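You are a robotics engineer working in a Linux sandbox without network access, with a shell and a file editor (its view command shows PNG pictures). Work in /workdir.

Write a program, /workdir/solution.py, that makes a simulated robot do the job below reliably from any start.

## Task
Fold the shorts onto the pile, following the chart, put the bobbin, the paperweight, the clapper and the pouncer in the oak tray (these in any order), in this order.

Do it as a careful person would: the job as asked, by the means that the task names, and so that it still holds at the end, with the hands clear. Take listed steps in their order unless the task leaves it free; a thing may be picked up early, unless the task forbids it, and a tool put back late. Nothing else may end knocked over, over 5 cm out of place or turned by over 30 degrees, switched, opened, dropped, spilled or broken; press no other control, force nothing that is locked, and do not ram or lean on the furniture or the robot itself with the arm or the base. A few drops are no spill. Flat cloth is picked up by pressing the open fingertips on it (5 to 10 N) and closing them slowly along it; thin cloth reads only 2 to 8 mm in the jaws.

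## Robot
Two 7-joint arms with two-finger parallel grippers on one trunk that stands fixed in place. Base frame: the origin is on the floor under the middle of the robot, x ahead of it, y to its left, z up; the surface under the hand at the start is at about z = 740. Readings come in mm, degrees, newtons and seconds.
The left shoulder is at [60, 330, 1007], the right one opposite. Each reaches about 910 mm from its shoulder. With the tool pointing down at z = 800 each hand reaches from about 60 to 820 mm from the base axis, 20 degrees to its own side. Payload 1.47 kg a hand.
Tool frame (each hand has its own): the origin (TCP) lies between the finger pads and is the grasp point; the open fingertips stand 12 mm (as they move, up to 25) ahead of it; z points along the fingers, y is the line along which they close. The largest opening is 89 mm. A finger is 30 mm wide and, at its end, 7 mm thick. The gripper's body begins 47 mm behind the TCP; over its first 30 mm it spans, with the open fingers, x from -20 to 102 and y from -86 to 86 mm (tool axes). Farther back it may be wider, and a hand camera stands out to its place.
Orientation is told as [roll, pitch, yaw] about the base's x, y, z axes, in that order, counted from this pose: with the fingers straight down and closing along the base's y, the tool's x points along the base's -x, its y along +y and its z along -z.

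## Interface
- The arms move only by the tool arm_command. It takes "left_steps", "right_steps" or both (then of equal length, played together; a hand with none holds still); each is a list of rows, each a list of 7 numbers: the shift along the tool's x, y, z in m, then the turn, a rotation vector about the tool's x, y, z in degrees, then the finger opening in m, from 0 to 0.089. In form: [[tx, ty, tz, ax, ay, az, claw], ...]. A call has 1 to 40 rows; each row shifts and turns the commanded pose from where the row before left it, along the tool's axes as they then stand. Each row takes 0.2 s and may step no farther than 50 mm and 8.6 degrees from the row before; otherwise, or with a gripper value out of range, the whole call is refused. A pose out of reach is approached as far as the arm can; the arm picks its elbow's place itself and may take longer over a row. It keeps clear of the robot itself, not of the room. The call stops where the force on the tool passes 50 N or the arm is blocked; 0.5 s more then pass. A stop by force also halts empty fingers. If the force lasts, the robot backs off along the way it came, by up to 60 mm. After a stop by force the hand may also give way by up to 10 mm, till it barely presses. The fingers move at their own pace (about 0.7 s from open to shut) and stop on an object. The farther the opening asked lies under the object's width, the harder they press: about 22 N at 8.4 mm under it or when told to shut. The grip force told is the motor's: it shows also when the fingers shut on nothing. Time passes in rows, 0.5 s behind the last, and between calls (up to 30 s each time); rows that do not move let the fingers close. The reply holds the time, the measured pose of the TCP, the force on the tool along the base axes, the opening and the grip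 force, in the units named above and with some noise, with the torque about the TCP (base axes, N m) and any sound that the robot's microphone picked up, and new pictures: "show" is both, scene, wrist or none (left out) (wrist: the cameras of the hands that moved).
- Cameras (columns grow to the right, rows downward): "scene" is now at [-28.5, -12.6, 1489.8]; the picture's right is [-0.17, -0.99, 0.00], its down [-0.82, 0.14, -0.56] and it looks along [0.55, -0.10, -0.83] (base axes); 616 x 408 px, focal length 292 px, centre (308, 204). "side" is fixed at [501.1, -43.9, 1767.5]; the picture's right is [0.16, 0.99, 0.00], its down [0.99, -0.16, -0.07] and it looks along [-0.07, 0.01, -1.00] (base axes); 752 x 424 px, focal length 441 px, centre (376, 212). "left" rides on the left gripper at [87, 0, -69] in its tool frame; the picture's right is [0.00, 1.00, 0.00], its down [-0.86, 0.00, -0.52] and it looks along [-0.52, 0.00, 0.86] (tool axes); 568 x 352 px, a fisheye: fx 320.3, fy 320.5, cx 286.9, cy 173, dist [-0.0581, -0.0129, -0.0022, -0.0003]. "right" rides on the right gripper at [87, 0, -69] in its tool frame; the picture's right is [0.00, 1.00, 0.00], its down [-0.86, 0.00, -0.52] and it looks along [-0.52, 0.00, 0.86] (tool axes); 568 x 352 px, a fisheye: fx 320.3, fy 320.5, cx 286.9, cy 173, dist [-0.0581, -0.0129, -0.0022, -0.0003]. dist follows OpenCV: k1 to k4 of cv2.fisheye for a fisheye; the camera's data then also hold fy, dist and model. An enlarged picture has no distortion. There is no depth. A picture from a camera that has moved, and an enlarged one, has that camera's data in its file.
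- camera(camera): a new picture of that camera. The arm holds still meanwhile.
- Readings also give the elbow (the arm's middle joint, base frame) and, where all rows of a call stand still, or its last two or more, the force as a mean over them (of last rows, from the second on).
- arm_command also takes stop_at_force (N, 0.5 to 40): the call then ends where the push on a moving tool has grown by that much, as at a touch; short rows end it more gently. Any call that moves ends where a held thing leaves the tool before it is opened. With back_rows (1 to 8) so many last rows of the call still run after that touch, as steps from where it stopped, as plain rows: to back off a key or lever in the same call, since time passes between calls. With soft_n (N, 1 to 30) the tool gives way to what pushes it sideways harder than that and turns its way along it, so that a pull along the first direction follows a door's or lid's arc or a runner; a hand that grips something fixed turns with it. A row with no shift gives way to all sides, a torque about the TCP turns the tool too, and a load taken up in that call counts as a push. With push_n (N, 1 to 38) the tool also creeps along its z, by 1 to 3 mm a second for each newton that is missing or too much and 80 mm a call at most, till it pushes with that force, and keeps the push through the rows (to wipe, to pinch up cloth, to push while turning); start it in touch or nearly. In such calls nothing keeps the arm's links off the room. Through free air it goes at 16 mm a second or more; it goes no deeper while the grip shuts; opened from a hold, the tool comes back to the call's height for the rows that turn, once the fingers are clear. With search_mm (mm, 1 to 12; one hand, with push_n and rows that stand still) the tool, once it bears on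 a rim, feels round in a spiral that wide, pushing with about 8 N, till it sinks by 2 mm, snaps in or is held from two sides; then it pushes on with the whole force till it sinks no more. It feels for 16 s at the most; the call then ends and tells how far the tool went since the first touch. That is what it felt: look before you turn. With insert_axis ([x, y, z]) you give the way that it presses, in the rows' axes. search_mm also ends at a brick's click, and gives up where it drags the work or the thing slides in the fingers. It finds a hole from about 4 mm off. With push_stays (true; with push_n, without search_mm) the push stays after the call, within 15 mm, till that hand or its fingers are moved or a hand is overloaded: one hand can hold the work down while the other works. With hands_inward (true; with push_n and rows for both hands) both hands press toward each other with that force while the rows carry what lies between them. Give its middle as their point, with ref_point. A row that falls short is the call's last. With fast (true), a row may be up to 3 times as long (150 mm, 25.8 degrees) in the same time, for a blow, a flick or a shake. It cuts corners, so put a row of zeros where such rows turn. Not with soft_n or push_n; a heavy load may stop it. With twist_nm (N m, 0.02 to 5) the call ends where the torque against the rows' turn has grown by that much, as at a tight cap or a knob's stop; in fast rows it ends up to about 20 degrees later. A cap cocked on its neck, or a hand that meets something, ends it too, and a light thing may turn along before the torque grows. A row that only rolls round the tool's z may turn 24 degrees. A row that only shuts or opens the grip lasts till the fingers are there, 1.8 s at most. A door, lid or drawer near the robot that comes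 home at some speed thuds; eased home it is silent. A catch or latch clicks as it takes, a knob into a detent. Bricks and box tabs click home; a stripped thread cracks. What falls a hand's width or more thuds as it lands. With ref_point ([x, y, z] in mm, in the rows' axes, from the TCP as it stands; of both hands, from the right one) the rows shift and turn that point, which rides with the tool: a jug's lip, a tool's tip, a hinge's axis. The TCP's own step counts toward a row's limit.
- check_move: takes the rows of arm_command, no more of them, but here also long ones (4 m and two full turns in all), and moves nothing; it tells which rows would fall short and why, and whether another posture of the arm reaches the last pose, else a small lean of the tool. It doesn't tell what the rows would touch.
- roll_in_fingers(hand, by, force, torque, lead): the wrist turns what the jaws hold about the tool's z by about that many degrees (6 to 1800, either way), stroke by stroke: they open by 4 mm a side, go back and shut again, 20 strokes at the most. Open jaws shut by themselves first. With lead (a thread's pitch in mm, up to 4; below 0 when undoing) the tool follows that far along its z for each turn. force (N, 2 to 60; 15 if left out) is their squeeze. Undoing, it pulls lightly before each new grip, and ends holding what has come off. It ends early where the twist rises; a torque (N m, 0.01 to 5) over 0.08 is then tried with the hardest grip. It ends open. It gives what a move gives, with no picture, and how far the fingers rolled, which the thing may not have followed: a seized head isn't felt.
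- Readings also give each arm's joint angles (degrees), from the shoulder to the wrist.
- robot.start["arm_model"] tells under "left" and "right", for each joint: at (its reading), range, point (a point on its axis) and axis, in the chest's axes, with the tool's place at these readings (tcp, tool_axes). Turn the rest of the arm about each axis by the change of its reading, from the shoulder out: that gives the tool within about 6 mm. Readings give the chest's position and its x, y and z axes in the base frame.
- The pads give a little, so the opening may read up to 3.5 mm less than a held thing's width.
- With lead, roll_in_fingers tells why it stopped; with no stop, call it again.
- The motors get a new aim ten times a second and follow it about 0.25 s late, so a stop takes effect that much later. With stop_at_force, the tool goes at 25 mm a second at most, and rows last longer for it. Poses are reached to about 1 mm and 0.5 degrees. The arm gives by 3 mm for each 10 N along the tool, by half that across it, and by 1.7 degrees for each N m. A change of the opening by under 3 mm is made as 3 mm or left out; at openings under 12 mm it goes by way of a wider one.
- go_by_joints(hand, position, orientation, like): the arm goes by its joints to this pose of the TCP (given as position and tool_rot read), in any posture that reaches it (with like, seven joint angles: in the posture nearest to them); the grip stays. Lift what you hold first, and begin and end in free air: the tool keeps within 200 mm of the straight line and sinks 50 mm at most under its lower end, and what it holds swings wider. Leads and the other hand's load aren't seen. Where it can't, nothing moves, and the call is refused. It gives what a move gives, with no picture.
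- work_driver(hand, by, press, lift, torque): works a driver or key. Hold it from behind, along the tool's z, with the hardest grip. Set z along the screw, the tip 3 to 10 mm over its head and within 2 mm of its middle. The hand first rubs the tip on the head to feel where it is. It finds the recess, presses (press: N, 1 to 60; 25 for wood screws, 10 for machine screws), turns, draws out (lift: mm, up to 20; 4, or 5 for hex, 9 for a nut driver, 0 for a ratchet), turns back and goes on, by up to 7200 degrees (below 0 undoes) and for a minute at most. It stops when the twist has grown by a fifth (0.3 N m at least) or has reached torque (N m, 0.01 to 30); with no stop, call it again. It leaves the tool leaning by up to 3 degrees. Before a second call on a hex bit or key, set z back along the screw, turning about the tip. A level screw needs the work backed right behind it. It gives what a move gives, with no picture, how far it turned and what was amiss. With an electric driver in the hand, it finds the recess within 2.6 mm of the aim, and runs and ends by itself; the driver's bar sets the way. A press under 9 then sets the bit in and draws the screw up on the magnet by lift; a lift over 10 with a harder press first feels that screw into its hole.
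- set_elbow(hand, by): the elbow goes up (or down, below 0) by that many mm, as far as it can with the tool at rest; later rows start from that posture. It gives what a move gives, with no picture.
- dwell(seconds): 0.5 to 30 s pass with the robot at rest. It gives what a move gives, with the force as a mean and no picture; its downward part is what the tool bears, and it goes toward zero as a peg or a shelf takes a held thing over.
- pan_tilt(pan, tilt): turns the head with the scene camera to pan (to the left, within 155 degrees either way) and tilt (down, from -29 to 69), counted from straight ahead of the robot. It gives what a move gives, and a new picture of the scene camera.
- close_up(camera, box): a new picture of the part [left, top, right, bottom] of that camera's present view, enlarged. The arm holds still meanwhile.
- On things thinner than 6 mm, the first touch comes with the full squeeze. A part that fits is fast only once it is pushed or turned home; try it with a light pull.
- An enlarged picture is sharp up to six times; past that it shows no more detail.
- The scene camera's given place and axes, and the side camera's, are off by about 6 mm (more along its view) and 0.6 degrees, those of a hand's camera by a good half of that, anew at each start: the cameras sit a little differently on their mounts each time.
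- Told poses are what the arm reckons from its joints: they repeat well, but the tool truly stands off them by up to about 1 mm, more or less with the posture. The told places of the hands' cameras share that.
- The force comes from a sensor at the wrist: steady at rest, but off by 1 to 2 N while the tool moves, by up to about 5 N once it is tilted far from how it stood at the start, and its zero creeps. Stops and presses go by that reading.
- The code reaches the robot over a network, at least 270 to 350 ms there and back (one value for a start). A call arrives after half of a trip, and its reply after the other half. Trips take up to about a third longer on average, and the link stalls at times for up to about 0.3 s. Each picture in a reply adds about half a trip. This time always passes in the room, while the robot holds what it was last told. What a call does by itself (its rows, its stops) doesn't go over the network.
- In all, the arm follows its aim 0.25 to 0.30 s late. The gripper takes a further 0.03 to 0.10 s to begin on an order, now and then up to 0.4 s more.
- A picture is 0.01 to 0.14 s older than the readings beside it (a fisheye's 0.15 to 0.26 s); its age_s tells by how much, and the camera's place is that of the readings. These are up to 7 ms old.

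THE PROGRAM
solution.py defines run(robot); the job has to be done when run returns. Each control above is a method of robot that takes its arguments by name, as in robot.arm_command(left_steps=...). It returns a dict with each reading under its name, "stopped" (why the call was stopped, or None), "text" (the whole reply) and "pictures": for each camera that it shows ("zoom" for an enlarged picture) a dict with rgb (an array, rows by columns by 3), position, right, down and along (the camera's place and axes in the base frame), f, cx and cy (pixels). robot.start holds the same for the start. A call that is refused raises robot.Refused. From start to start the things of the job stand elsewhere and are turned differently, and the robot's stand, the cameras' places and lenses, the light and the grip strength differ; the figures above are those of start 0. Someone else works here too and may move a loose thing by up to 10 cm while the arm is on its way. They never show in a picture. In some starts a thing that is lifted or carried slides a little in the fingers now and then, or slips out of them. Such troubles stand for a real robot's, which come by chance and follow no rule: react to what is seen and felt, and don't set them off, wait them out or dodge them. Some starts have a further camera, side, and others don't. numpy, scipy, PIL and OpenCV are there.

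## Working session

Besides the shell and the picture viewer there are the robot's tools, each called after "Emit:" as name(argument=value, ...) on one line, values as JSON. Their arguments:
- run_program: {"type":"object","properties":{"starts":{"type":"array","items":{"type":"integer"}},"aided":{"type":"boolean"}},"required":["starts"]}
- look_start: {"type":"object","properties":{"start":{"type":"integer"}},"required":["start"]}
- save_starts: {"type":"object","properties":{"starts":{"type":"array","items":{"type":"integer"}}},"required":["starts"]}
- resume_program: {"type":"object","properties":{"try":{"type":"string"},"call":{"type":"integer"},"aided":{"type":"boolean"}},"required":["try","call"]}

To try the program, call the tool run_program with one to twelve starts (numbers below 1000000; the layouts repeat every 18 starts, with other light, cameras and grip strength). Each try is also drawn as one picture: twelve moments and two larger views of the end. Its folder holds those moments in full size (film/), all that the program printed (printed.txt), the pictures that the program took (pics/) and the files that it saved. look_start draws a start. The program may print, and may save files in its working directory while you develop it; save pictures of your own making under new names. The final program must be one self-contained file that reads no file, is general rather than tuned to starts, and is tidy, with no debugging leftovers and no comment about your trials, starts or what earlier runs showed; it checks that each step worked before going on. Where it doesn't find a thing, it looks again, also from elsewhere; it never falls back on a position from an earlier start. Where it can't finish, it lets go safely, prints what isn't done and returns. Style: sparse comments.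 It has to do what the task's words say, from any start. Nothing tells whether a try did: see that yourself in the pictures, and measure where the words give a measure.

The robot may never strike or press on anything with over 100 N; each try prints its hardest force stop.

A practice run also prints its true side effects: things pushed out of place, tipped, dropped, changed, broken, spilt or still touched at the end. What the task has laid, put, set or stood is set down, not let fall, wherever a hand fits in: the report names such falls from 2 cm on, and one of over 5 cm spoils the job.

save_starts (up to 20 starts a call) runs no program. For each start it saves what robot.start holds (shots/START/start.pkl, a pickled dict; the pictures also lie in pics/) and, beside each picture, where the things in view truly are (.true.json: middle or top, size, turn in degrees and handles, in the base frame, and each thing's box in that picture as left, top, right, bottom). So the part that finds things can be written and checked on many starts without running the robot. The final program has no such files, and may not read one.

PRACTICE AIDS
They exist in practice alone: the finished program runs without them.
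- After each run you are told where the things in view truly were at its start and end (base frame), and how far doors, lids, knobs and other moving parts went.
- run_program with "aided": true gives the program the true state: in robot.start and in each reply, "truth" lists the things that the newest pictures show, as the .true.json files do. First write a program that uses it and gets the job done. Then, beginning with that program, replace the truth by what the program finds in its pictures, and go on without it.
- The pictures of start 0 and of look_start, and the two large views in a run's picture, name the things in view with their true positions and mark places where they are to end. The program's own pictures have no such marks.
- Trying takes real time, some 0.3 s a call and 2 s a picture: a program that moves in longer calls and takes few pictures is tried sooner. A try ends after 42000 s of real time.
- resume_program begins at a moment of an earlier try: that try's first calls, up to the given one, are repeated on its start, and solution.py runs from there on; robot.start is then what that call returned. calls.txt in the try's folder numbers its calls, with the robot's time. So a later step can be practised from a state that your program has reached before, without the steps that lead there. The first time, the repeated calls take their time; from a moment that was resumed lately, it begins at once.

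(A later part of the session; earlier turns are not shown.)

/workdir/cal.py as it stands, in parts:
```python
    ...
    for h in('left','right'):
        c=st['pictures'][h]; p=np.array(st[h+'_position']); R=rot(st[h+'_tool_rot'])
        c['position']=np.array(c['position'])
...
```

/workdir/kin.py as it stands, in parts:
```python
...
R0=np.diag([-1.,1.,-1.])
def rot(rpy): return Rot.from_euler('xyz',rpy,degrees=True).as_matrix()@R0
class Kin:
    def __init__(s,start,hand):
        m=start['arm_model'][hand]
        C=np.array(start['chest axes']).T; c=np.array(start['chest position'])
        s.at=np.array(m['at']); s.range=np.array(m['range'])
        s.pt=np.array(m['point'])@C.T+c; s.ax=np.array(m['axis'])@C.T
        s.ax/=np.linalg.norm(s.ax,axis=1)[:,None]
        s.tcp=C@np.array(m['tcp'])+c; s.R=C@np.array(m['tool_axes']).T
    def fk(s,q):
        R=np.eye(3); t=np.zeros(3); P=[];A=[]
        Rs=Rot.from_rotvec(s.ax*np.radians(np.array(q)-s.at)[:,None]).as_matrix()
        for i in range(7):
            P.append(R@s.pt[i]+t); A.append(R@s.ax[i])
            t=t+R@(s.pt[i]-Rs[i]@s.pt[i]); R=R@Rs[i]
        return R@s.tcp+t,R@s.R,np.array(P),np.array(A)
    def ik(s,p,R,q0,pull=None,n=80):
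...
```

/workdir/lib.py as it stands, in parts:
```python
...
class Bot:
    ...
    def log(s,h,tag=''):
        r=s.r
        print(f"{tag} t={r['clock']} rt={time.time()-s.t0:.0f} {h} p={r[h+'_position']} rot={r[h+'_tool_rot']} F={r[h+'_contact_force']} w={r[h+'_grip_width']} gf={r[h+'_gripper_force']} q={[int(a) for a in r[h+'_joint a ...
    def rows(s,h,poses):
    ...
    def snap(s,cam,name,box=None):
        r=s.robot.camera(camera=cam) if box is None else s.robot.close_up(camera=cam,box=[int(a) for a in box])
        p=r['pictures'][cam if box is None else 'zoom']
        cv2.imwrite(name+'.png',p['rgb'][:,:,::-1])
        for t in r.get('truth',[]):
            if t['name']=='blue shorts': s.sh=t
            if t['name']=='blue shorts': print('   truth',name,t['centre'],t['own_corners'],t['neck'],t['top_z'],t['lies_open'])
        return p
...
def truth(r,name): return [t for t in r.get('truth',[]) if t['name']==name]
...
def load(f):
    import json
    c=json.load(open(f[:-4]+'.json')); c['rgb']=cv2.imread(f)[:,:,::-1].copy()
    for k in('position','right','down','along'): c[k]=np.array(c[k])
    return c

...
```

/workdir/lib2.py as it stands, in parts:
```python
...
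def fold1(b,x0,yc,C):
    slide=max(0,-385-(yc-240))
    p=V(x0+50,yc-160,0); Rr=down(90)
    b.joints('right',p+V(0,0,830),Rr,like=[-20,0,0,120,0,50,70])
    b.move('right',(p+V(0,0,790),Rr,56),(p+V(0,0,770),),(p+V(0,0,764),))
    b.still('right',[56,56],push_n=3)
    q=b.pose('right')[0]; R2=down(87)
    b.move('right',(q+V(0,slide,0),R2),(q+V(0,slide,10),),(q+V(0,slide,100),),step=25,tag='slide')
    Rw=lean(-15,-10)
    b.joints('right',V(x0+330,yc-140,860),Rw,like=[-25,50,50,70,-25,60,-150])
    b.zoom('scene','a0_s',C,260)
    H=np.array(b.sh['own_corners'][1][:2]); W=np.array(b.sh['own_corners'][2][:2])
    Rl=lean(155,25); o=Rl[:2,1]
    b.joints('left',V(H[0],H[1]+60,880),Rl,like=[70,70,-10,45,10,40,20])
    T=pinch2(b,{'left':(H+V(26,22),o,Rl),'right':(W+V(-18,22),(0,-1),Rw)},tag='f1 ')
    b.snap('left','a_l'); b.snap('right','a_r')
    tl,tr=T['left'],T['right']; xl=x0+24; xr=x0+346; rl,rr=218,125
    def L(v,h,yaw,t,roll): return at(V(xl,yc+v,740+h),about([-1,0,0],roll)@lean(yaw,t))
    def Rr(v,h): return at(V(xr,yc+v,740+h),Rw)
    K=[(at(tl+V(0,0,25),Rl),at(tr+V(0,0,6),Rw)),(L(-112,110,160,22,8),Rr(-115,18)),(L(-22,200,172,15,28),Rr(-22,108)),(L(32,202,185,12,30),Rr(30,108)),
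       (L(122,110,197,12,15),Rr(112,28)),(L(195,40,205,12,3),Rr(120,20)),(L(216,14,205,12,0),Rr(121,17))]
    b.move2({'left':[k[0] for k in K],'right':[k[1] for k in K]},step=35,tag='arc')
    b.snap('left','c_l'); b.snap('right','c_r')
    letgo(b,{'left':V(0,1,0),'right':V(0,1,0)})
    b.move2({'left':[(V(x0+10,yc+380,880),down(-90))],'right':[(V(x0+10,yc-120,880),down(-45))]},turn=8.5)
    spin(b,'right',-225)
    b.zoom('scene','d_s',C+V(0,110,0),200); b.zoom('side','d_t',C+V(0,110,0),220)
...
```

View /workdir/view/s.png

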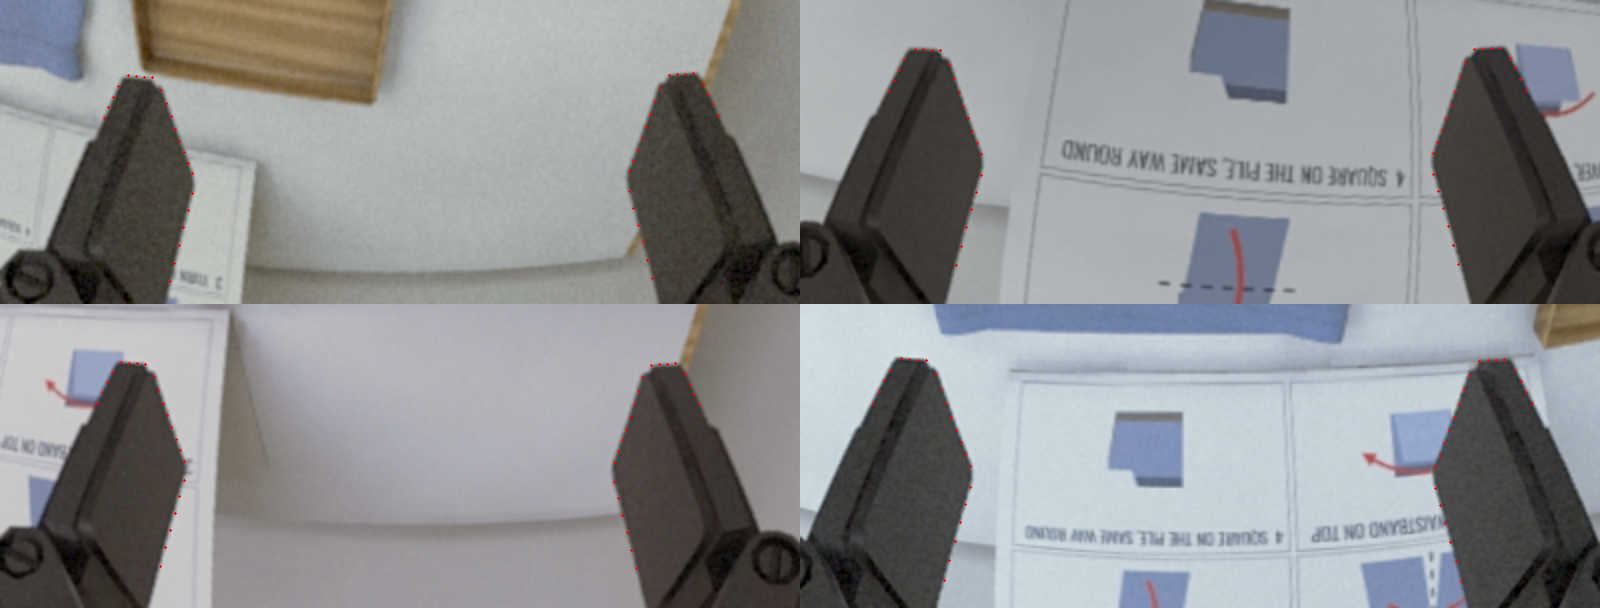

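```bash
cd /workdir && mkdir -p src && cat > src/core.py <<'E'
import numpy as np
import cv2
from scipy import ndimage
from scipy.spatial.transform import Rotation

TABLE = 740.0
HANDS = ('left', 'right')
SHOULDER = {'left': np.array([60.0, 330.0, 1007.0]), 'right': np.array([60.0, -330.0, 1007.0])}
WRIST_BACK = 270.0
WRIST_REACH = 695.0
CAMERA_IN_TOOL = np.array([87.0, 0.0, -70.0])
OPEN = 89.0
UP = np.array([0.0, 0.0, 1.0])
FINGERS_DOWN = np.diag([-1.0, 1.0, -1.0])


class GiveUp(Exception):
    pass


def vec(*values):
    return np.array(values, float)


def heading(degrees):
    return vec(np.cos(np.radians(degrees)), np.sin(np.radians(degrees)), 0)


def bearing(v):
    return float(np.degrees(np.arctan2(v[1], v[0])))


def wrap(degrees, period=360.0):
    return (degrees + period / 2) % period - period / 2


def about(axis, degrees):
    return Rotation.from_rotvec(np.asarray(axis, float) * np.radians(degrees)).as_matrix()


def tool(yaw, pitch=0.0):
    """Fingers down; a positive pitch leans the wrist away from the camera's side."""
    return about(UP, yaw) @ FINGERS_DOWN @ about([0, 1, 0], pitch)


def nib(R):
    """From the TCP to where shut fingertips hold cloth."""
    return R @ vec(-np.clip(R[2, 0] * 30, -10, 10), 0, 22)


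def held_at(point, R):
    return point - nib(R), R


def in_reach(hand, p, R):
    return np.linalg.norm(p - WRIST_BACK * R[:, 2] - SHOULDER[hand]) < WRIST_REACH


class Frame:
    """Axes on a level surface: u ahead, v to the left, h up."""

    def __init__(self, origin, angle):
        self.origin, self.angle = np.asarray(origin, float), angle
        self.u, self.v = heading(angle), heading(angle + 90)

    def at(self, u, v, h=0.0):
        return self.origin + u * self.u + v * self.v + h * UP

    def local(self, points):
        d = np.asarray(points, float)[..., :2] - self.origin[:2]
        return np.stack([d @ self.u[:2], d @ self.v[:2]], -1)


class Arms:
    def __init__(self, robot):
        self.robot = robot
        self.now = robot.start
        self.claw = {hand: self.width(hand) for hand in HANDS}

    def pose(self, hand):
        turn = Rotation.from_euler('xyz', self.now[hand + '_tool_rot'], degrees=True)
        return vec(*self.now[hand + '_position']), turn.as_matrix() @ FINGERS_DOWN

    def width(self, hand):
        return self.now[hand + '_grip_width']

    def yaw(self, hand):
        return bearing(self.pose(hand)[1][:, 1]) - 90

    def fell_short(self):
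        return any('out of reach' in key for key in self.now)

    def play(self, poses, **options):
        """One call: for each hand a list of (position, axes, opening), one a row."""
        steps = {}
        for hand, way in poses.items():
            p, R = self.pose(hand)
            rows = steps[hand + '_steps'] = []
            for q, Q, claw in way:
                turn = Rotation.from_matrix(R.T @ Q).as_rotvec(degrees=True)
                rows.append([float(a) for a in (*(R.T @ (q - p) / 1000), *turn, min(claw, OPEN) / 1000)])
                p, R = q, Q
            self.claw[hand] = way[-1][2]
        self.now = self.robot.arm_command(**steps, **options)
        return not self.now['stopped'] and not self.fell_short()

    def move(self, ways, step=45.0, turn=8.0, **options):
        """Through waypoints (position[, axes[, opening]]); None keeps a value. Hands go in step."""
        poses = {hand: [(*self.pose(hand), self.claw[hand])] for hand in ways}
        for points in zip(*ways.values()):
            legs, count = {}, 1
            for hand, point in zip(ways, points):
                p, R, claw = last = poses[hand][-1]
                q, Q, new_claw = (a if b is None else b for a, b in zip(last, (*point, None, None)))
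                spin = Rotation.from_matrix(R.T @ Q).as_rotvec(degrees=True)
                count = max(count, int(np.linalg.norm(q - p) / step) + 1, int(np.linalg.norm(spin) / turn) + 1)
                legs[hand] = p, R, claw, q - p, spin, new_claw - claw
            for hand, (p, R, claw, shift, spin, opening) in legs.items():
                poses[hand] += [(p + f * shift, R @ about(spin, f), claw + f * opening)
                                for f in np.arange(1, count + 1) / count]
        total = len(next(iter(poses.values())))
        return all(self.play({hand: way[i:i + 40] for hand, way in poses.items()}, **options)
                   for i in range(1, total, 40))

    def go(self, hand, *way, **options):
        return self.move({hand: way}, **options)

    def swing(self, hand, p, R, elbow_out=0.0):
        """By the joints, into the plain elbow-up posture."""
        side = 1 if hand == 'right' else -1
        azimuth = bearing(p - SHOULDER[hand])
        roll = side * wrap(azimuth - (bearing(R[:, 1]) - 270))
        like = [side * (azimuth - elbow_out / 2), 35, side * elbow_out, 90, -side * elbow_out / 2, 55, roll]
        turn = Rotation.from_matrix(R @ FINGERS_DOWN).as_euler('xyz', degrees=True)
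        self.now = self.robot.go_by_joints(hand=hand, position=p.tolist(), orientation=turn.tolist(),
                                           like=[float(a) for a in like])
E
cat > src/dev.py <<'E'

import time, pickle
np.set_printoptions(precision=1,suppress=True,linewidth=190)
class Spy:
    def __init__(s,robot):
        s.robot=robot; s.start=robot.start; s.Refused=robot.Refused; s.t0=time.time(); s.n=0; s.truth={}
        s.note(robot.start)
    def note(s,r):
        for t in r.get('truth',[]):
            k=t['name']
            if k=='folded grey shorts': k+=str(int(t['centre'][2]>755))
            s.truth[k]=t
    def __getattr__(s,name):
        def call(**kw):
            s.n+=1
            r=getattr(s.robot,name)(**kw); s.note(r)
            hs=[h for h in HANDS if h+'_steps' in kw or kw.get('hand')==h]
            for h in hs:
                print(f"#{s.n} {name[:5]} t={r['clock']} rt={time.time()-s.t0:.0f} {h[0]} p={[round(a) for a in r[h+'_position']]} r={[round(a) for a in r[h+'_tool_rot']]} F={r[h+'_contact_force']} w={r[h+'_grip_width']} g={r[h+'_gripper_force']} q={[int(a) for a in r[h+'_joint angles']]}".replace(', ',','),r['stopped'] or '',[f'{k}: {v}' for k,v in r.items() if 'reach' in k or 'sound' in k or 'heard' in k] or '',flush=True)
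            if name in('camera','close_up'):
                c=kw['camera']; p=r['pictures'].get(c) or r['pictures']['zoom']
                cv2.imwrite(f'v{s.n:03d}_{c}.png',p['rgb'][:,:,::-1])
                pickle.dump({k:v for k,v in r.items() if k!='text'},open(f'v{s.n:03d}_{c}.pkl','wb'))
                t=[t for t in r.get('truth',[]) if t['name']=='blue shorts']
                if t: t=t[0]; print(f"#{s.n} {c} truth",*[str(np.array(t[k]).astype(int).tolist()).replace(', ',',') for k in('centre','own_corners','neck','top_z')])
            return r
        return call
def zoom(robot,centre,half):
    if 'cam' not in robot.__dict__: robot.cam=robot.start['pictures']['scene'] if 'scene' in robot.start.get('pictures',{}) else robot.camera(camera='scene')['pictures']['scene']
    c=robot.cam
    d=np.array(centre)-c['position']; z=d@c['along']
    u=c['cx']+c['f']*(d@c['right'])/z; v=c['cy']+c['f']*(d@c['down'])/z
    H,W=c['rgb'].shape[:2]; hv=half*c['f']/z; hu=hv*W/H
    u=np.clip(u,hu,W-hu); v=np.clip(v,hv,H-hv)
    robot.close_up(camera='scene',box=[int(a) for a in (u-hu,v-hv,u+hu,v+hv)])
E
cat > src/cloth0.py <<'E'

def look_pose(hand, target, height):
    out = target - SHOULDER[hand]
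    azimuth = bearing(out)
    pitch = np.clip((np.hypot(*out[:2]) - 250) / 9, 5, 42)
    R = tool(azimuth + 180, pitch)
    camera = target + height * (UP + np.tan(np.radians(25 - pitch)) * heading(azimuth))
    return camera - R @ CAMERA_IN_TOOL, R


def look(arms, hand, target, height=340, swing=False):
    p, R = look_pose(hand, target, height)
    if swing:
        arms.swing(hand, p, R)
        arms.go(hand, (None, None, OPEN))
    else:
        arms.go(hand, (p, R, OPEN))
    arms.now = arms.robot.camera(camera=hand)


def touch_height(R, opening):
    return TABLE - R[2, 2] * (26.5 - 14 * (opening / OPEN) ** 3) + abs(R[2, 0]) * 15


def pinch(arms, grips, opening, push=6):
    """grips: hand -> (where the inner finger stands, way to the cloth's edge, axes)."""
    ways = {}
    for hand, (point, outward, R) in grips.items():
        p = point + outward * opening / 2 - nib(R)
        p[2] = touch_height(R, opening)
        ways[hand] = [(p + 45 * UP, R, opening), (p + 14 * UP,), (p + 4 * UP,), (p + UP,)]
    arms.move(ways)
    widths = [opening, *np.linspace(opening, 14, int(opening / 8) + 1), 0, 0]
    poses = {}
    for hand, (_, outward, _) in grips.items():
        p, R = arms.pose(hand)
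        poses[hand] = [(p - outward * (opening - w) / 2, R, w) for w in widths]
    arms.play(poses, push_n=push)
    return {hand: arms.pose(hand)[0] + nib(arms.pose(hand)[1]) for hand in grips}


def let_go(arms, outward, opening, sweep=8):
    ways = {}
    for hand, out in outward.items():
        p = arms.pose(hand)[0]
        ways[hand] = [(p + 2 * UP, None, opening), (p + 5 * UP,), (p + 8 * UP,), (p + 18 * UP + out * sweep / 2,),
                      (p + 45 * UP + out * sweep,)]
    arms.move(ways)


def slide_leg(arms, F, hem, distance):
    R = tool(F.angle + 90)
    p = F.at(50, 80 - hem)
    p[2] = touch_height(R, 56)
    arms.go('right', (p + 70 * UP, R, 56), (p + 27 * UP,), (p + 7 * UP,), (p + UP,))
    arms.play({'right': [(*arms.pose('right'), 56)] * 2}, push_n=3)
    p = arms.pose('right')[0] + distance * F.v
    arms.go('right', (p,), (p + 10 * UP,), (p + 55 * UP,), step=28)


def leg_on_leg(arms, F, hem, waist, length, hem_corner, waist_corner):
    Rl, Rr = tool(F.angle + 155, 25), tool(F.angle - 15, -10)
    arms.swing('right', F.at(length - 130, -waist - 40, 200), Rr, elbow_out=50)
    arms.go('right', (F.at(length - 40, -waist, 110),))
    arms.swing('left', hem_corner + 70 * F.v + 150 * UP, Rl)
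    held = pinch(arms, {'left': (hem_corner + 26 * F.u + 22 * F.v, Rl[:, 1], Rl),
                        'right': (waist_corner - 18 * F.u + 22 * F.v, -F.v, Rr)}, 46)
    a, b = hem - 22, waist - 22
    left = [(-b + 13, a - b + 17, 160, 22, 8), (-22, a - 18, 172, 15, 28), (32, a - 16, 185, 12, 30),
            (b, a - b + 17, 195, 12, 15), (a - 18, 40, 200, 12, 3), (a + 10, 15, 200, 12, 0)]
    right = [(-b + 10, 18), (-22, b - 17), (30, b - 17), (b - 8, 28), (b + 3, 20), (b + 8, 17)]
    arms.move({'left': [held_at(held['left'] + 25 * UP, Rl)]
               + [held_at(F.at(14, v, h), about(F.u, -roll) @ tool(F.angle + yaw, pitch)) for v, h, yaw, pitch, roll in left],
               'right': [held_at(held['right'] + 6 * UP, Rr)] + [held_at(F.at(length - 15, v, h), Rr) for v, h in right]}, step=35)
    let_go(arms, {'left': F.v, 'right': F.v}, 40)
    arms.move({'left': [(F.at(10, hem, 110),), (F.at(30, hem + 170, 170), tool(F.angle - 90))],
               'right': [(F.at(length - 50, waist - 20, 110),), (F.at(length - 170, -40, 230),)]})


def hems_up(arms, F, hem, crease):
    held = pinch(arms, {'left': (F.at(45, hem - 30), -F.u, tool(F.angle - 90)),
                        'right': (F.at(45, 58), -F.u, tool(F.angle + 90))}, 62)
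    path = [(50, 18), (90, 62), (crease - 7, crease - 37), (crease + 25, crease - 35), (2 * crease - 75, 72),
            (2 * crease - 42, 42), (2 * crease - 28, 34)]
    arms.move({hand: [held_at(F.at(u, F.local(point)[1], h), arms.pose(hand)[1]) for u, h in path]
               for hand, point in held.items()}, step=30)
    let_go(arms, {'left': F.u, 'right': F.u}, 50)
    arms.move({'left': [(F.at(crease, hem + 30, 150),), (vec(330, 380, 950),)],
               'right': [(F.at(crease, 40, 150),), (F.at(crease - 40, 0, 220), tool(F.angle + 130))]})


def carry(arms, F, edge, middle, P, peek=lambda *a: None):
    R = tool(F.angle + 270)
    arms.go('right', (F.at(edge + 5, middle, 130), R, 60))
    t = pinch(arms, {'right': (F.at(edge + 35, middle), -F.u, R)}, 60)['right']
    arms.go('right', *(held_at(t + u * F.u + v * F.v + h * UP, R)
                       for u, v, h in ((5, 0, 25), (30, -5, 100), (30, -10, 200), (10, -30, 265))), step=30)
    peek(t + 130 * UP, 200)
    hang = 210

    def over(u, h):
        point = P.at(u, 15, h)
        for pitch in range(0, 61, 2):
            pose = held_at(point, about(P.v, -pitch) @ tool(P.angle + 90))
            if in_reach('right', *pose):
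                break
        return pose
    halfway = (t + P.origin) / 2 * [1, 1, 0] + (P.origin[2] + hang + 25) * UP
    arms.go('right', held_at(halfway, tool(180 + P.angle / 2)), over(60, hang + 25), over(150, hang + 25), step=30, turn=7)
    peek(P.at(50, 0, 100), 200)
    arms.go('right', over(150, hang - 15), over(90, hang - 20), over(15, 115), step=30)
    peek(P.at(0, 0, 50), 200)
    arms.go('right', over(-60, 42), over(-86, 24), step=30)
    arms.robot.camera(camera='right')
    let_go(arms, {'right': -P.u}, 52, sweep=20)
    arms.go('right', (P.at(-110, 0, 170), tool(P.angle + 120)))
E
cat > src/e7.py <<'E'
def run(robot):
    robot=Spy(robot); arms=Arms(robot); T=robot.truth
    c=np.array(T['blue shorts']['own_corners']); F=Frame(vec(c[0,0],(c[0,1]+c[1,1])/2,TABLE),0)
    hem,waist,length=240,147,364
    arms.swing('left',vec(330,380,1000),tool(200))
    look(arms,'right',vec(560,-600,TABLE),420,swing=True)
    t=T['folded grey shorts1']; print(t,T['folded grey shorts0']); P=Frame(vec(*t['centre'][:2],771),wrap(t['yaw']+90,180))
    look(arms,'right',P.origin)
    look(arms,'right',F.at(280,0)); look(arms,'right',F.at(70,0))
    slide=-385-(F.origin[1]-hem)
    if slide>0:
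        slide_leg(arms,F,hem,slide)
        look(arms,'right',F.at(180,-130),400)
    c=np.array(T['blue shorts']['own_corners']); c[:,2]=TABLE
    leg_on_leg(arms,F,hem,waist,length,c[1],c[2])
    look(arms,'right',F.at(280,110),swing=True); look(arms,'right',F.at(70,120))
    arms.go('right',(F.at(20,30,130),tool(F.angle+90),62))
    hems_up(arms,F,hem,145)
    look(arms,'right',F.at(240,115))
    carry(arms,F,145,114,P,lambda c,h:zoom(robot,c,h))
    look(arms,'right',P.origin)
    arms.go('right',(P.at(-150,-100,300),tool(190)))
    zoom(robot,P.origin,170)
E
cat > src/fake.py <<'E'
"""kinematic stand-in for the robot: checks reach, joint limits and arm gaps"""
import sys,pickle,json,numpy as np
sys.path.insert(0,'/workdir')
from kin import Kin,rot,R0
from scipy.spatial.transform import Rotation as Rot
class Fake:
    class Refused(Exception): pass
    def __init__(s,n,truth=None):
        s.start=pickle.load(open(f'/workdir/shots/{n}/start.pkl','rb')); s.K={h:Kin(s.start,h) for h in('left','right')}
        s.q={h:np.array(s.start[h+'_joint angles']) for h in s.K}; s.w={h:89. for h in s.K}; s.t=0; s.warn=[]; s.calls=0
        s.start['truth']=s.truth=truth or []; s.mingap=999; s.maxj7=0; s.trace=[]
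    def chain(s,h):
        t,R,P,A=s.K[h].fk(s.q[h]); pts=[P[0]-[0,0,260],P[0],P[2],P[3],P[4],P[6],t-R[:,2]*50]
        return np.concatenate([np.linspace(a,b,10) for a,b in zip(pts,pts[1:])])
    def check(s):
        g=np.linalg.norm(s.chain('left')[:,None]-s.chain('right')[None],axis=2).min()
        if g<s.mingap: s.mingap=g; s.gapcall=s.calls
        for h in s.K:
            s.maxj7=max(s.maxj7,abs(s.q[h][6])); s.trace.append((s.calls,h,*s.K[h].fk(s.q[h])[:2],s.w[h]))
    def reply(s,**kw):
        r={'clock':round(s.t,1),'stopped':None,'truth':s.truth,'pictures':s.start['pictures'],**kw}
        for h in s.K:
            t,R,_,_=s.K[h].fk(s.q[h])
            r.update({h+'_position':t.round(1).tolist(),h+'_tool_rot':Rot.from_matrix(R@R0).as_euler('xyz',degrees=True).round(1).tolist(),h+'_contact_force':[0,0,0],h+'_grip_width':max(s.w[h],3),h+'_gripper_force':0,h+'_joint angles':s.q[h].tolist()})
        return r
    def arm_command(s,**kw):
        s.calls+=1
        hs=[h for h in s.K if h+'_steps' in kw]; cur={h:s.K[h].fk(s.q[h])[:2] for h in hs}; extra={}
        assert len(kw[hs[0]+'_steps'])<=40
        for i in range(len(kw[hs[0]+'_steps'])):
            for h in hs:
                r=np.array(kw[h+'_steps'][i]); p,R=cur[h]
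                assert np.linalg.norm(r[:3])<=0.05 and (np.linalg.norm(r[3:6])<=8.6 or (np.abs(r[:5]).max()<1e-6 and abs(r[5])<=24)) and 0<=r[6]<=0.089,r
                p=p+R@r[:3]*1000; R=R@Rot.from_rotvec(r[3:6],degrees=True).as_matrix(); cur[h]=p,R
                s.q[h],e=s.K[h].ik(p,R,s.q[h],n=40); s.w[h]=r[6]*1000
                if e>3: s.warn.append((s.calls,h,i,round(e),p.round().tolist(),s.q[h].round().tolist())); extra={h+' hand out of reach':1}
            s.t+=0.2; s.check()
            if extra: break
        s.t+=0.9
        return s.reply(**extra)
    def go_by_joints(s,hand,position,orientation,like):
        s.calls+=1
        q,e=s.K[hand].ik(np.array(position),rot(orientation),like,pull=np.array(like))
        if e>3: s.warn.append((s.calls,hand,'joints',round(e),np.round(position).tolist(),q.round().tolist()))
        q0=s.q[hand]
        for f in np.linspace(0,1,12): s.q[hand]=q0+(q-q0)*f; s.check()
        s.t+=5; return s.reply()
    def camera(s,camera): s.calls+=1; return s.reply()
    def close_up(s,camera,box): s.calls+=1; return s.reply()
    def dwell(s,seconds): s.calls+=1; return s.reply()
E
python3 - <<'E'
import json,glob
for n in range(18):
    T={}
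    for f in glob.glob(f'shots/{n}/pics/*.true.json'):
        for t in json.load(open(f))['things']:
            k=t['name']
            if k=='folded grey shorts': k+=str(int(t['centre'][2]>755))
            t.pop('box',0); T[k]=t
    json.dump(T,open(f'shots/{n}/all.json','w'))
    f=lambda k:(*[int(a) for a in T[k]['centre'][:2]],int(T[k].get('yaw',0))) if k in T else None
    print(n,T['blue shorts']['own_corners'][0][:2],*[f(k) for k in('folded grey shorts1','folded grey shorts0','oak tray','bobbin','paperweight','clapper','pouncer','folding chart')])
E
```

```text
0 [303.0, 40.0] (497, -600, -100) (496, -588, -102) (582, 120, -99) (323, 106, 94) (443, 154, 97) (441, 274, -105) (415, 81, -82) (827, -134, -99)
1 [253.0, -10.0] None None (539, 93, -95) (446, 242, -55) (258, 30, -90) (298, 309, 156) (391, 156, -107) (767, -268, -78)
2 [403.0, -10.0] None None (678, 69, -83) (426, 171, 2) (584, 249, 89) (453, 265, 145) (501, 56, 24) None
3 [253.0, -10.0] None None (540, 141, -84) (378, 143, 88) (282, 30, 72) (318, 250, 100) (386, 30, -114) (747, -139, -89)
4 [403.0, -10.0] None None None (463, 47, -86) (511, 117, 116) (550, 228, -106) (555, 22, -65) None
5 [253.0, 40.0] None None (587, 152, -102) (433, 58, 95) (354, 246, -18) (276, 143, -56) (278, 247, -2) (808, -287, -89)
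6 [303.0, 140.0] None None (636, 224, 13) (385, 346, -13) (486, 402, -41) (315, 399, 79) (443, 270, 169) None
7 [403.0, -10.0] None None None (444, 203, -3) (532, 128, -161) (434, 72, 127) (544, 266, 119) None
8 [353.0, -10.0] None None (629, 81, -102) (368, 228, -150) (459, 57, -20) (413, 150, 168) (472, 281, 14) None
9 [403.0, -10.0] None None None (615, 217, 84) (543, 128, -93) (431, 162, 104) (498, 23, -18) None
10 [253.0, -10.0] None None (528, 114, -84) (292, 184, -69) (375, 146, 171) (282, 78, 121) (390, 65, -93) (731, -186, -89)
11 [353.0, -10.0] None None (650, 84, -105) (508, 251, 10) (501, 153, 173) (395, 170, 23) (391, 16, -95) None
12 [303.0, 90.0] None None (564, 184, -85) (428, 168, 57) (383, 360, 8) (322, 243, -81) (571, 337, 71) None
13 [253.0, 90.0] None None (509, 187, -107) (333, 326, 126) (256, 205, 108) (367, 164, 81) (541, 386, 0) None
14 [353.0, -10.0] None None (725, 102, -107) (480, 61, -96) (358, 254, 132) (459, 148, -2) (582, 20, -110) None
15 [303.0, -60.0] None None (581, 76, -92) (400, 245, 10) (421, 136, 8) (344, 58, 87) (410, -30, -77) (801, -224, -85)
16 [303.0, -10.0] None None (682, 92, -114) (352, 71, 107) (392, 139, 82) (410, 277, 69) (498, 3, 96) None
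17 [403.0, -10.0] None None None (580, 242, -87) (536, 143, -105) (420, 171, -97) (505, 46, 131) None
```

```bash
cd /workdir && python3 - <<'E'
import json,glob
for n in range(18):
    T=json.load(open(f'shots/{n}/all.json'))
    print(n,[ (k,v.get('centre'),v.get('yaw')) for k,v in T.items() if k not in('blue shorts','oak tray','bobbin','paperweight','clapper','pouncer','folding chart','hem tray')])
E
grep -l grey -r runs/*/printed.txt runs/*/pics/*.json shots/*/pics/*.json pics 2>/dev/null | head -20; ls pics | head; ls runs/009_start2/pics | head -30; ls view
```

```text
0 [('folded grey shorts1', [497.0, -600.0, 763.0], -100.0), ('folded grey shorts0', [496.0, -588.0, 747.0], -102.0)]
1 []
2 []
3 []
4 []
5 []
6 []
7 []
8 []
9 []
10 []
11 []
12 []
13 []
14 []
15 []
16 []
17 []
runs/002_start0/printed.txt
shots/0/pics/000_left.true.json
shots/0/pics/000_right.true.json
shots/0/pics/000_scene.true.json
shots/0/pics/000_side.true.json
000_left.json
000_left.png
000_right.json
000_right.png
000_scene.json
000_scene.png
000_side.json
000_side.png
009_zoom.json
009_zoom.png
014_left.json
014_left.png
015_right.json
015_right.png
018_left.json
018_left.png
019_right.json
019_right.png
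025_zoom.json
025_zoom.png
026_zoom.json
026_zoom.png
030_left.json
030_left.png
031_right.json
031_right.png
s.png
scene0.png
scene1.png
scene2.png
side0.png
side1.png
side2.png
```

```bash
cd /workdir && cat > src/eyes.py <<'E'

def project(picture, points):
    """Pixel indices (column, row) of points in the base frame."""
    d = points - picture['position']
    x, y, z = (d @ np.asarray(picture[axis]) for axis in ('right', 'down', 'along'))
    r = np.hypot(x, y) + 1e-9
    a = np.arctan2(r, z)
    if picture.get('model') == 'fisheye':
        scale = a * (1 + sum(k * a ** (2 * i + 2) for i, k in enumerate(picture['dist']))) / r
    else:
        scale = 1 / np.maximum(z, 1e-3)
    scale = np.where(a < 1.15, scale, 1e3)
    return np.stack([picture['cx'] + picture['f'] * x * scale,
                     picture['cy'] + picture.get('fy', picture['f']) * y * scale], -1) - 0.5


def cube(half, step):
    r = np.arange(-half, half + step / 2, step)
    return np.stack(np.meshgrid(r, r, r), -1).reshape(-1, 3)


def mount_error(picture, p, R):
    """How far a hand's camera sits off its told place (tool axes), from the outline of the open fingers."""
    inner, outer = OPEN / 2, OPEN / 2 + 7
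    edges = (((15, inner + 1, 12), (15, outer - 1, 12), 4), ((12, inner, 12), (-12, inner, 12), 8),
             ((-15, inner, 9), (-15, inner, -13), 6), ((15, outer, 9), (15, outer, 1), 4))
    marks = np.array([np.array([q, q + np.subtract(b, a) / 100, (0, inner + 3.5, -2)]) * (1, side, 1)
                      for side in (1, -1) for a, b, n in edges for q in np.linspace(a, b, n)]) @ R.T + p
    on, beside, inside = np.moveaxis(project(picture, marks), 1, 0)
    normal = (beside - on)[:, ::-1] * (1, -1)
    normal *= (np.sign(((on - inside) * normal).sum(1)) / np.linalg.norm(normal, axis=1))[:, None]
    light = ndimage.gaussian_filter(np.log(picture['rgb'].max(2) + 12.0), 0.7)
    best = np.zeros(3)
    for half, step, span in ((12, 1.2, 2.5), (1.5, 0.25, 1.0)):
        shifts = best + cube(half, step)
        pixels = project(picture, marks[:, 0] - (shifts @ R.T)[:, None])
        out, within = (ndimage.map_coordinates(light, (pixels + s * normal).T[::-1], order=1, mode='nearest')
                       for s in (span, -span))
        contrast = np.clip(out - within, -0.3, 0.7).mean(0)
        best = shifts[contrast.argmax()]
    return best - (-1.0, 0.0, 2.8), contrast.max()


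def balanced(rgb):
    """Colours as shares of the table's white."""
    rgb = cv2.GaussianBlur(rgb.astype(np.float32), (0, 0), 0.6) + 4
    pixels = rgb[::3, ::3].reshape(-1, 3)
    pixels = pixels[pixels.min(1) > 0.72 * pixels.max(1)]
    low, high = np.percentile(pixels.sum(1), (60, 92))
    return rgb / np.median(pixels[(pixels.sum(1) >= low) & (pixels.sum(1) <= high)], 0)


class TopView:
    """Pictures laid onto a level plane round frame's origin; a pixel is a millimetre, rows go along u."""

    def __init__(self, pictures, frame, half, height):
        self.frame, self.half = frame, half
        r = np.arange(-half, half + 1.0)
        points = frame.at(r[:, None, None], r[None, :, None], height)
        self.rgb = np.ones((*points.shape[:2], 3), np.float32)
        best = np.zeros(points.shape[:2])
        for picture in pictures:
            rows, columns = picture['rgb'].shape[:2]
            x, y = np.moveaxis(project(picture, points).astype(np.float32), -1, 0)
            clear = (x > 1) & (x < columns - 2) & (y > 1) & (y < rows - 2)
            if picture.get('model') == 'fisheye':
                aside = np.abs(x - picture['cx'])
                clear &= (y < 208) | ((aside < 88) & (y < 325))
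                clear &= np.hypot(aside, y - picture['cy']) < 290
            ray = picture['position'] - points
            steep = np.where(clear, ray[..., 2] / np.linalg.norm(ray, axis=-1), 0)
            better = steep > best
            self.rgb[better] = cv2.remap(picture['balanced'], x, y, cv2.INTER_LINEAR)[better]
            best = np.maximum(best, steep)
        self.seen = best > 0
        self.light = self.rgb.mean(-1)
        self.blueness = np.log(self.rgb[..., 2] / self.rgb[..., 0])

    def blobs(self, mask, least, clean=3):
        """Connected parts, the largest first, each as (points in the frame, whether wholly seen)."""
        mask = cv2.morphologyEx((mask & self.seen).astype(np.uint8), cv2.MORPH_OPEN, np.ones((clean, clean), np.uint8))
        rim = ~ndimage.binary_erosion(self.seen, iterations=3)
        found = []
        for contour in cv2.findContours(mask, cv2.RETR_EXTERNAL, cv2.CHAIN_APPROX_SIMPLE)[0]:
            if cv2.contourArea(contour) >= least:
                part = cv2.drawContours(np.zeros_like(mask), [contour], -1, 1, -1) > 0
                found.append((np.argwhere(part) - float(self.half), not (part & rim).any()))
        return sorted(found, key=lambda blob: -len(blob[0]))

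    def in_base(self, points):
        return self.frame.at(points[..., :1], points[..., 1:])


def box(points):
    """Middle, angle (within 45 degrees of the first axis) and size of the tightest rectangle."""
    hull = cv2.convexHull(points[:, :2].astype(np.float32))
    middle, _, angle = cv2.minAreaRect(hull)
    angle = wrap(angle, 90)
    return vec(*middle), angle, np.ptp(Frame((0, 0, 0), angle).local(hull[:, 0]), axis=0)


def corner(points, way):
    """The corner of an outline that lies farthest along way, a pair of signs."""
    reach = points @ way
    near = points[reach > reach.max() - 14]
    return np.percentile(near * way, 97, axis=0) * way


class Eyes:
    def __init__(self, arms):
        self.arms = arms
        self.errors = {hand: [] for hand in HANDS}

    def take(self, camera):
        self.arms.now = self.arms.robot.camera(camera=camera)
        picture = dict(self.arms.now['pictures'][camera])
        picture['position'] = vec(*picture['position'])
        picture['balanced'] = balanced(picture['rgb'])
        if camera in HANDS:
            p, R = self.arms.pose(camera)
            errors = self.errors[camera]
            if len(errors) < 3 and self.arms.width(camera) > OPEN - 1:
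                error, contrast = mount_error(picture, p, R)
                if contrast > 0.35:
                    errors.append(error)
            if errors:
                picture['position'] += R @ np.median(errors, 0)
        return picture

    def look(self, hand, target, height=340, swing=False):
        """A picture from about straight above the target."""
        out = target - SHOULDER[hand]
        pitch = np.clip((np.hypot(*out[:2]) - 250) / 9, 5, 42)
        R = tool(bearing(out) + 180, pitch)
        p = target + height * (UP + np.tan(np.radians(19 - pitch)) * heading(bearing(out))) - R @ CAMERA_IN_TOOL
        while not in_reach(hand, p, R):
            p -= 10 * heading(bearing(out))
        if swing:
            self.arms.swing(hand, p, R)
        self.arms.go(hand, (p, R, OPEN))
        return self.take(hand)


def blue_outline(pictures, frame, half=420, height=8):
    """The shorts' points in the frame, and whether all of them were in view."""
    view = TopView(pictures, frame, half, height)
    blobs = view.blobs(view.blueness > 0.27, 8000)
    return blobs[0] if blobs else (None, False)


def find_pile(pictures, near):
    """The pile's frame (u toward its waistband), size, and whether all of it was in view."""
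    view = TopView(pictures, Frame(near * (1, 1, 0) + TABLE * UP, 0), 420, 25)
    grey = (view.light < 0.66) & (np.abs(view.blueness) < 0.25)
    for points, whole in view.blobs(grey, 20000, clean=15):
        middle, angle, size = box(points)
        if size.min() < 150 or size.max() > 330 or len(points) < 0.65 * size.prod():
            continue
        turns = angle + np.arange(4) * 90
        # The corner beside the waistband, on its right, is the empty one.
        turn = min(turns, key=lambda a: (Frame(middle, a).local(points) @ (1, -1)).max())
        frame = Frame(view.in_base(middle) + 31 * UP, wrap(turn))
        return frame, np.ptp(Frame(middle, turn).local(points), axis=0), whole
    return None, None, False
E
cat > tv.py <<'E'
import pickle,json
exec(open('src/core.py').read()); exec(open('src/eyes.py').read())
np.set_printoptions(precision=1,suppress=True,linewidth=190)
def prep(p):
    p=dict(p); p['position']=vec(*p['position']); p['balanced']=balanced(p['rgb']); return p
def show(view): return np.clip(view.rgb[::-1,::-1,::-1]*200,0,255).astype(np.uint8)
if __name__=='__main__':
  import time
  for n in range(18):
    st=pickle.load(open(f'shots/{n}/start.pkl','rb'))
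    out=[]
    for c in('side','scene'):
        t=time.time(); P,size,whole=find_pile([prep(st['pictures'][c])],vec(550,-600,740))
        out.append(None if P is None else (P.origin,round(P.angle),size,whole))
    print(n,out,round(time.time()-t,2))
E
python3 tv.py
```

```text
0 [None, (array([ 474.3, -584.5,  771. ]), -9, array([225. , 251.8]), True)] 0.17
1 [(array([ 473.7, -636.1,  771. ]), -75, array([241.8, 201.9]), False), (array([ 458. , -634.6,  771. ]), 15, array([211.4, 246.1]), True)] 0.17
2 [(array([ 592.5, -636.5,  771. ]), 0, array([215., 243.]), True), (array([ 580.8, -654.3,  771. ]), 3, array([223.1, 244.6]), True)] 0.17
3 [(array([ 412.5, -645.1,  771. ]), -7, array([218.1, 252.6]), True), (array([ 399.7, -652. ,  771. ]), -10, array([230.1, 251.5]), True)] 0.16
4 [(array([ 708.4, -662.5,  771. ]), -31, array([230.9, 251.8]), True), (array([ 682.1, -643.6,  771. ]), -32, array([240.4, 234.1]), True)] 0.17
5 [(array([ 535.7, -534. ,  771. ]), 0, array([216.6, 246.7]), True), (array([ 522.3, -541. ,  771. ]), 3, array([223.7, 249.5]), True)] 0.23
6 [(array([ 500., -481.,  771.]), 2, array([199.5, 248.6]), False), (array([ 482.4, -484.9,  771. ]), 9, array([222.8, 249.4]), True)] 0.17
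7 [(array([ 621.3, -633.7,  771. ]), -95, array([223.8, 217.4]), False), (array([ 601.6, -646.1,  771. ]), -3, array([218.3, 240.9]), True)] 0.16
8 [None, (array([ 575., -604.,  771.]), 0, array([232., 250.]), True)] 0.17
9 [(array([ 626.5, -652.6,  771. ]), 25, array([216.7, 246.7]), True), (array([ 621.4, -639.3,  771. ]), 26, array([213.4, 244.4]), True)] 0.18
10 [None, (array([ 401.6, -647.8,  771. ]), 1, array([220.3, 243.7]), True)] 0.19
11 [(array([ 558.8, -644.2,  771. ]), -4, array([224.8, 261.4]), True), (array([ 537.7, -640.1,  771. ]), -4, array([226.1, 252.4]), True)] 0.2
12 [(array([ 573.7, -541.9,  771. ]), -16, array([201.1, 241.7]), False), (array([ 572.1, -531.8,  771. ]), -15, array([234.5, 245.9]), True)] 0.19
13 [(array([ 450., -540.,  771.]), 0, array([212., 242.]), True), (array([ 448.1, -545.5,  771. ]), 1, array([223.1, 242.5]), True)] 0.18
14 [None, (array([ 603.8, -630.4,  771. ]), 4, array([226.1, 242.4]), True)] 0.18
15 [(array([ 467.3, -707.8,  771. ]), -13, array([221.9, 252.1]), True), (array([ 439.6, -717.9,  771. ]), -14, array([226.3, 243. ]), True)] 0.18
16 [None, (array([ 539.5, -619.5,  771. ]), 0, array([229., 253.]), True)] 0.18
17 [(array([ 709.1, -633.6,  771. ]), -1, array([220.6, 242.4]), True), (array([ 699.8, -615.1,  771. ]), 2, array([226.1, 243.6]), True)] 0.24
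```

```bash
cd /workdir && python3 - <<'E'
s=open('src/cloth0.py').read()
s=s[s.index('def touch_height'):]
open('src/cloth0.py','w').write('\n\n'+s)
E
cat > src/e7.py <<'E'
def run(robot):
    robot=Spy(robot); arms=Arms(robot); eyes=Eyes(arms)
    scene=eyes.take('scene'); G=Frame(vec(500,-200,TABLE),0)
    pts,whole=blue_outline([scene],G)
    lo,hi=pts.min(0),pts.max(0); G=Frame(G.at(lo[0],(lo[1]+hi[1])/2),0); print('coarse',G.origin,whole)
    P,size,whole=find_pile([scene],vec(550,-600,TABLE))
    arms.swing('left',vec(330,380,1000),tool(200))
    P,size,whole=find_pile([eyes.look('right',P.origin,360,swing=True)],P.origin); print('pile',P.origin,P.angle,size,whole,eyes.errors)
    pts,whole=blue_outline([eyes.look('right',G.at(280,0)),eyes.look('right',G.at(70,0))],G)
    hl,hr,wl,wr=(corner(pts,w) for w in((-1,1),(-1,-1),(1,1),(1,-1)))
    F=Frame(G.at(*(hl+hr)/2),G.angle+bearing(hl-hr+wl-wr)-90)
    hem,waist,length=np.linalg.norm(hl-hr)/2,np.linalg.norm(wl-wr)/2,np.linalg.norm(wl+wr-hl-hr)/2
    print('shorts',F.origin,F.angle,hem,waist,length,whole,[G.at(*c)[:2] for c in(hl,hr,wr,wl)],eyes.errors)
    H,W=G.at(*hr),G.at(*wr)
    slide=-385-H[1]
    if slide>0:
        slide_leg(arms,F,hem,slide)
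        pts,whole=blue_outline([eyes.look('right',F.at(280,-110),300),eyes.look('right',F.at(60,-130),300)],F)
        H,W=F.at(*corner(pts,(-1,-1))),F.at(*corner(pts,(1,-1))); print('slid',H,W)
    leg_on_leg(arms,F,hem,waist,length,H,W)
    pts,whole=blue_outline([eyes.look('right',F.at(270,110),300,swing=True),eyes.look('right',F.at(80,120),300)],F)
    print('fold1',pts.min(0),pts.max(0),len(pts),whole,[corner(pts,w) for w in((-1,1),(-1,-1),(1,1),(1,-1))])
    arms.go('right',(F.at(20,30,130),tool(F.angle+90),62))
    hems_up(arms,F,hem,145)
    pts,whole=blue_outline([eyes.look('right',F.at(240,115),320)],F,height=15)
    print('fold2',pts.min(0),pts.max(0),pts.mean(0),len(pts),whole)
    mid=pts[np.abs(pts[:,1]-114)<15]; print('edge',mid.min(0))
    carry(arms,F,mid[:,0].min()+5,114,P,lambda c,h:zoom(robot,c,h))
    pts,whole=blue_outline([eyes.look('right',P.origin,340)],P)
    print('laid',pts.min(0),pts.max(0),box(pts),whole)
    arms.go('right',(P.at(-150,-100,300),tool(190)))
    zoom(robot,P.origin,170)
E
cat > tf.py <<'E'
import sys,json,io,contextlib
sys.path.insert(0,'src')
from fake import Fake
exec(open('solution.py').read())
PILES=[(497,-600,-10),(470,-638,15),(594,-663,3),(412,-650,-10),(700,-655,-31),(535,-540,3),(495,-490,9),(615,-646,-3),(588,-604,0),(630,-648,26),(414,-648,1),(552,-644,-4),(580,-538,-15),(455,-545,1),(616,-630,4),(455,-715,-14),(552,-620,0),(712,-628,1)]
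cv2.imwrite=lambda *a:None; pickle.dump=lambda *a:None
def poly(P):
    m=np.zeros((900,900),np.uint8); cv2.fillPoly(m,[np.int32(P)[:,::-1]+450],1); return np.argwhere(m)-450.
half=[(0,28),(0,240),(125,227),(145,212),(250,195),(329,147),(364,147),(364,0),(140,0)]
for n in [int(a) for a in sys.argv[1:]] or range(18):
    T=json.load(open(f'shots/{n}/all.json')); c=np.array(T['blue shorts']['own_corners']); S=Frame(vec(c[0,0],(c[0,1]+c[1,1])/2,740),0)
    state={'s':'flat','slide':0}
    def blue_outline(pics,frame,half_=0,height=0):
        h=np.array(half,float); r=h[::-1]*[1,-1]
        if state['slide']: r[-2]+=(-19,state['slide']+10); r[-4:-2]+=(-10,state['slide']*.5); r[1]-=(18,0)
        P={'flat':np.r_[h,r],'f1':h,'f2':[(140,10),(140,220),(270,240),(364,147),(364,10)]}[state['s']]
        return frame.local(S.at(*poly(P).T[...,None])),True
    def find_pile(p,near): return Frame(vec(*PILES[n][:2],771),PILES[n][2]),vec(219,242),True
    Eyes.take=lambda s,c:s.arms.robot.camera(camera=c)
    if n==0 or '_o' not in globals(): _o=globals().get('_o') or (slide_leg,leg_on_leg,hems_up)
    def slide_leg(a,F,h,d): _o[0](a,F,h,d); state['slide']=d
    def leg_on_leg(*a): _o[1](*a); state['s']='f1'
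    def hems_up(*a): _o[2](*a); state['s']='f2'
    f=Fake(n); buf=io.StringIO()
    with contextlib.redirect_stdout(buf): run(f)
    print(n,S.origin[:2],'t',round(f.t),'calls',f.calls,'gap',round(f.mingap),f.gapcall,'J7',round(f.maxj7),f.warn,flush=True)
    if len(sys.argv)==2: print(buf.getvalue())
E
cat src/core.py src/eyes.py src/cloth0.py src/dev.py src/e7.py > solution.py; time python3 tf.py
```

```text
0 [ 303. -200.] t 114 calls 54 gap 151 20 J7 172 []
1 [ 253. -250.] t 113 calls 54 gap 113 20 J7 174 [(17, 'right', 'joints', 12, [487.0, -437.0, 940.0], [-7.0, -11.0, -7.0, 136.0, -2.0, 45.0, -174.0])]
2 [ 403. -250.] t 114 calls 54 gap 131 22 J7 162 []
3 [ 253. -250.] t 114 calls 54 gap 113 20 J7 174 [(17, 'right', 'joints', 12, [487.0, -437.0, 940.0], [-7.0, -11.0, -7.0, 136.0, -2.0, 45.0, -174.0])]
4 [ 403. -250.] t 115 calls 54 gap 131 22 J7 162 []
5 [ 253. -200.] t 113 calls 54 gap 116 20 J7 174 []
6 [ 303. -100.] t 101 calls 47 gap 152 27 J7 157 []
7 [ 403. -250.] t 114 calls 54 gap 131 22 J7 162 []
8 [ 353. -250.] t 113 calls 54 gap 152 31 J7 169 []
9 [ 403. -250.] t 113 calls 54 gap 131 22 J7 162 [(53, 'right', 7, 21, [539.0, -804.0, 1071.0], [-42.0, 56.0, -21.0, 17.0, 18.0, 107.0, -58.0])]
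10 [ 253. -250.] t 114 calls 54 gap 113 20 J7 174 [(17, 'right', 'joints', 12, [487.0, -437.0, 940.0], [-7.0, -11.0, -7.0, 136.0, -2.0, 45.0, -174.0])]
11 [ 353. -250.] t 114 calls 54 gap 152 31 J7 169 []
12 [ 303. -150.] t 114 calls 54 gap 149 20 J7 165 []
13 [ 253. -150.] t 114 calls 54 gap 117 20 J7 170 []
14 [ 353. -250.] t 113 calls 54 gap 152 31 J7 169 []
15 [ 303. -300.] t 111 calls 54 gap 152 31 J7 174 [(17, 'right', 'joints', 10, [537.0, -487.0, 940.0], [-54.0, 1.0, 36.0, 123.0, -0.0, 46.0, 174.0]), (18, 'right', 0, 16, [567.0, -474.0, 910.0], [-32.0, 8.0, 16.0, 120.0, -3.0, 42.0, 174.0]), (20, 'right', 0, 5, [595.0, -465.0, 877.0], [-12.0, 15.0, -2.0, 117.0, 1.0, 38.0, 174.0]), (22, 'right', 0, 4, [595.0, -443.0, 883.0], [17.0, 16.0, -31.0, 117.0, 12.0, 40.0, 174.0])]
16 [ 303. -250.] t 113 calls 54 gap 150 20 J7 174 [(17, 'right', 'joints', 14, [537.0, -437.0, 940.0], [-45.0, -2.0, 32.0, 126.0, 1.0, 45.0, -174.0])]
17 [ 403. -250.] t 114 calls 54 gap 131 22 J7 162 []
real	0m13.203s
user	0m13.256s
sys	0m0.140s
```

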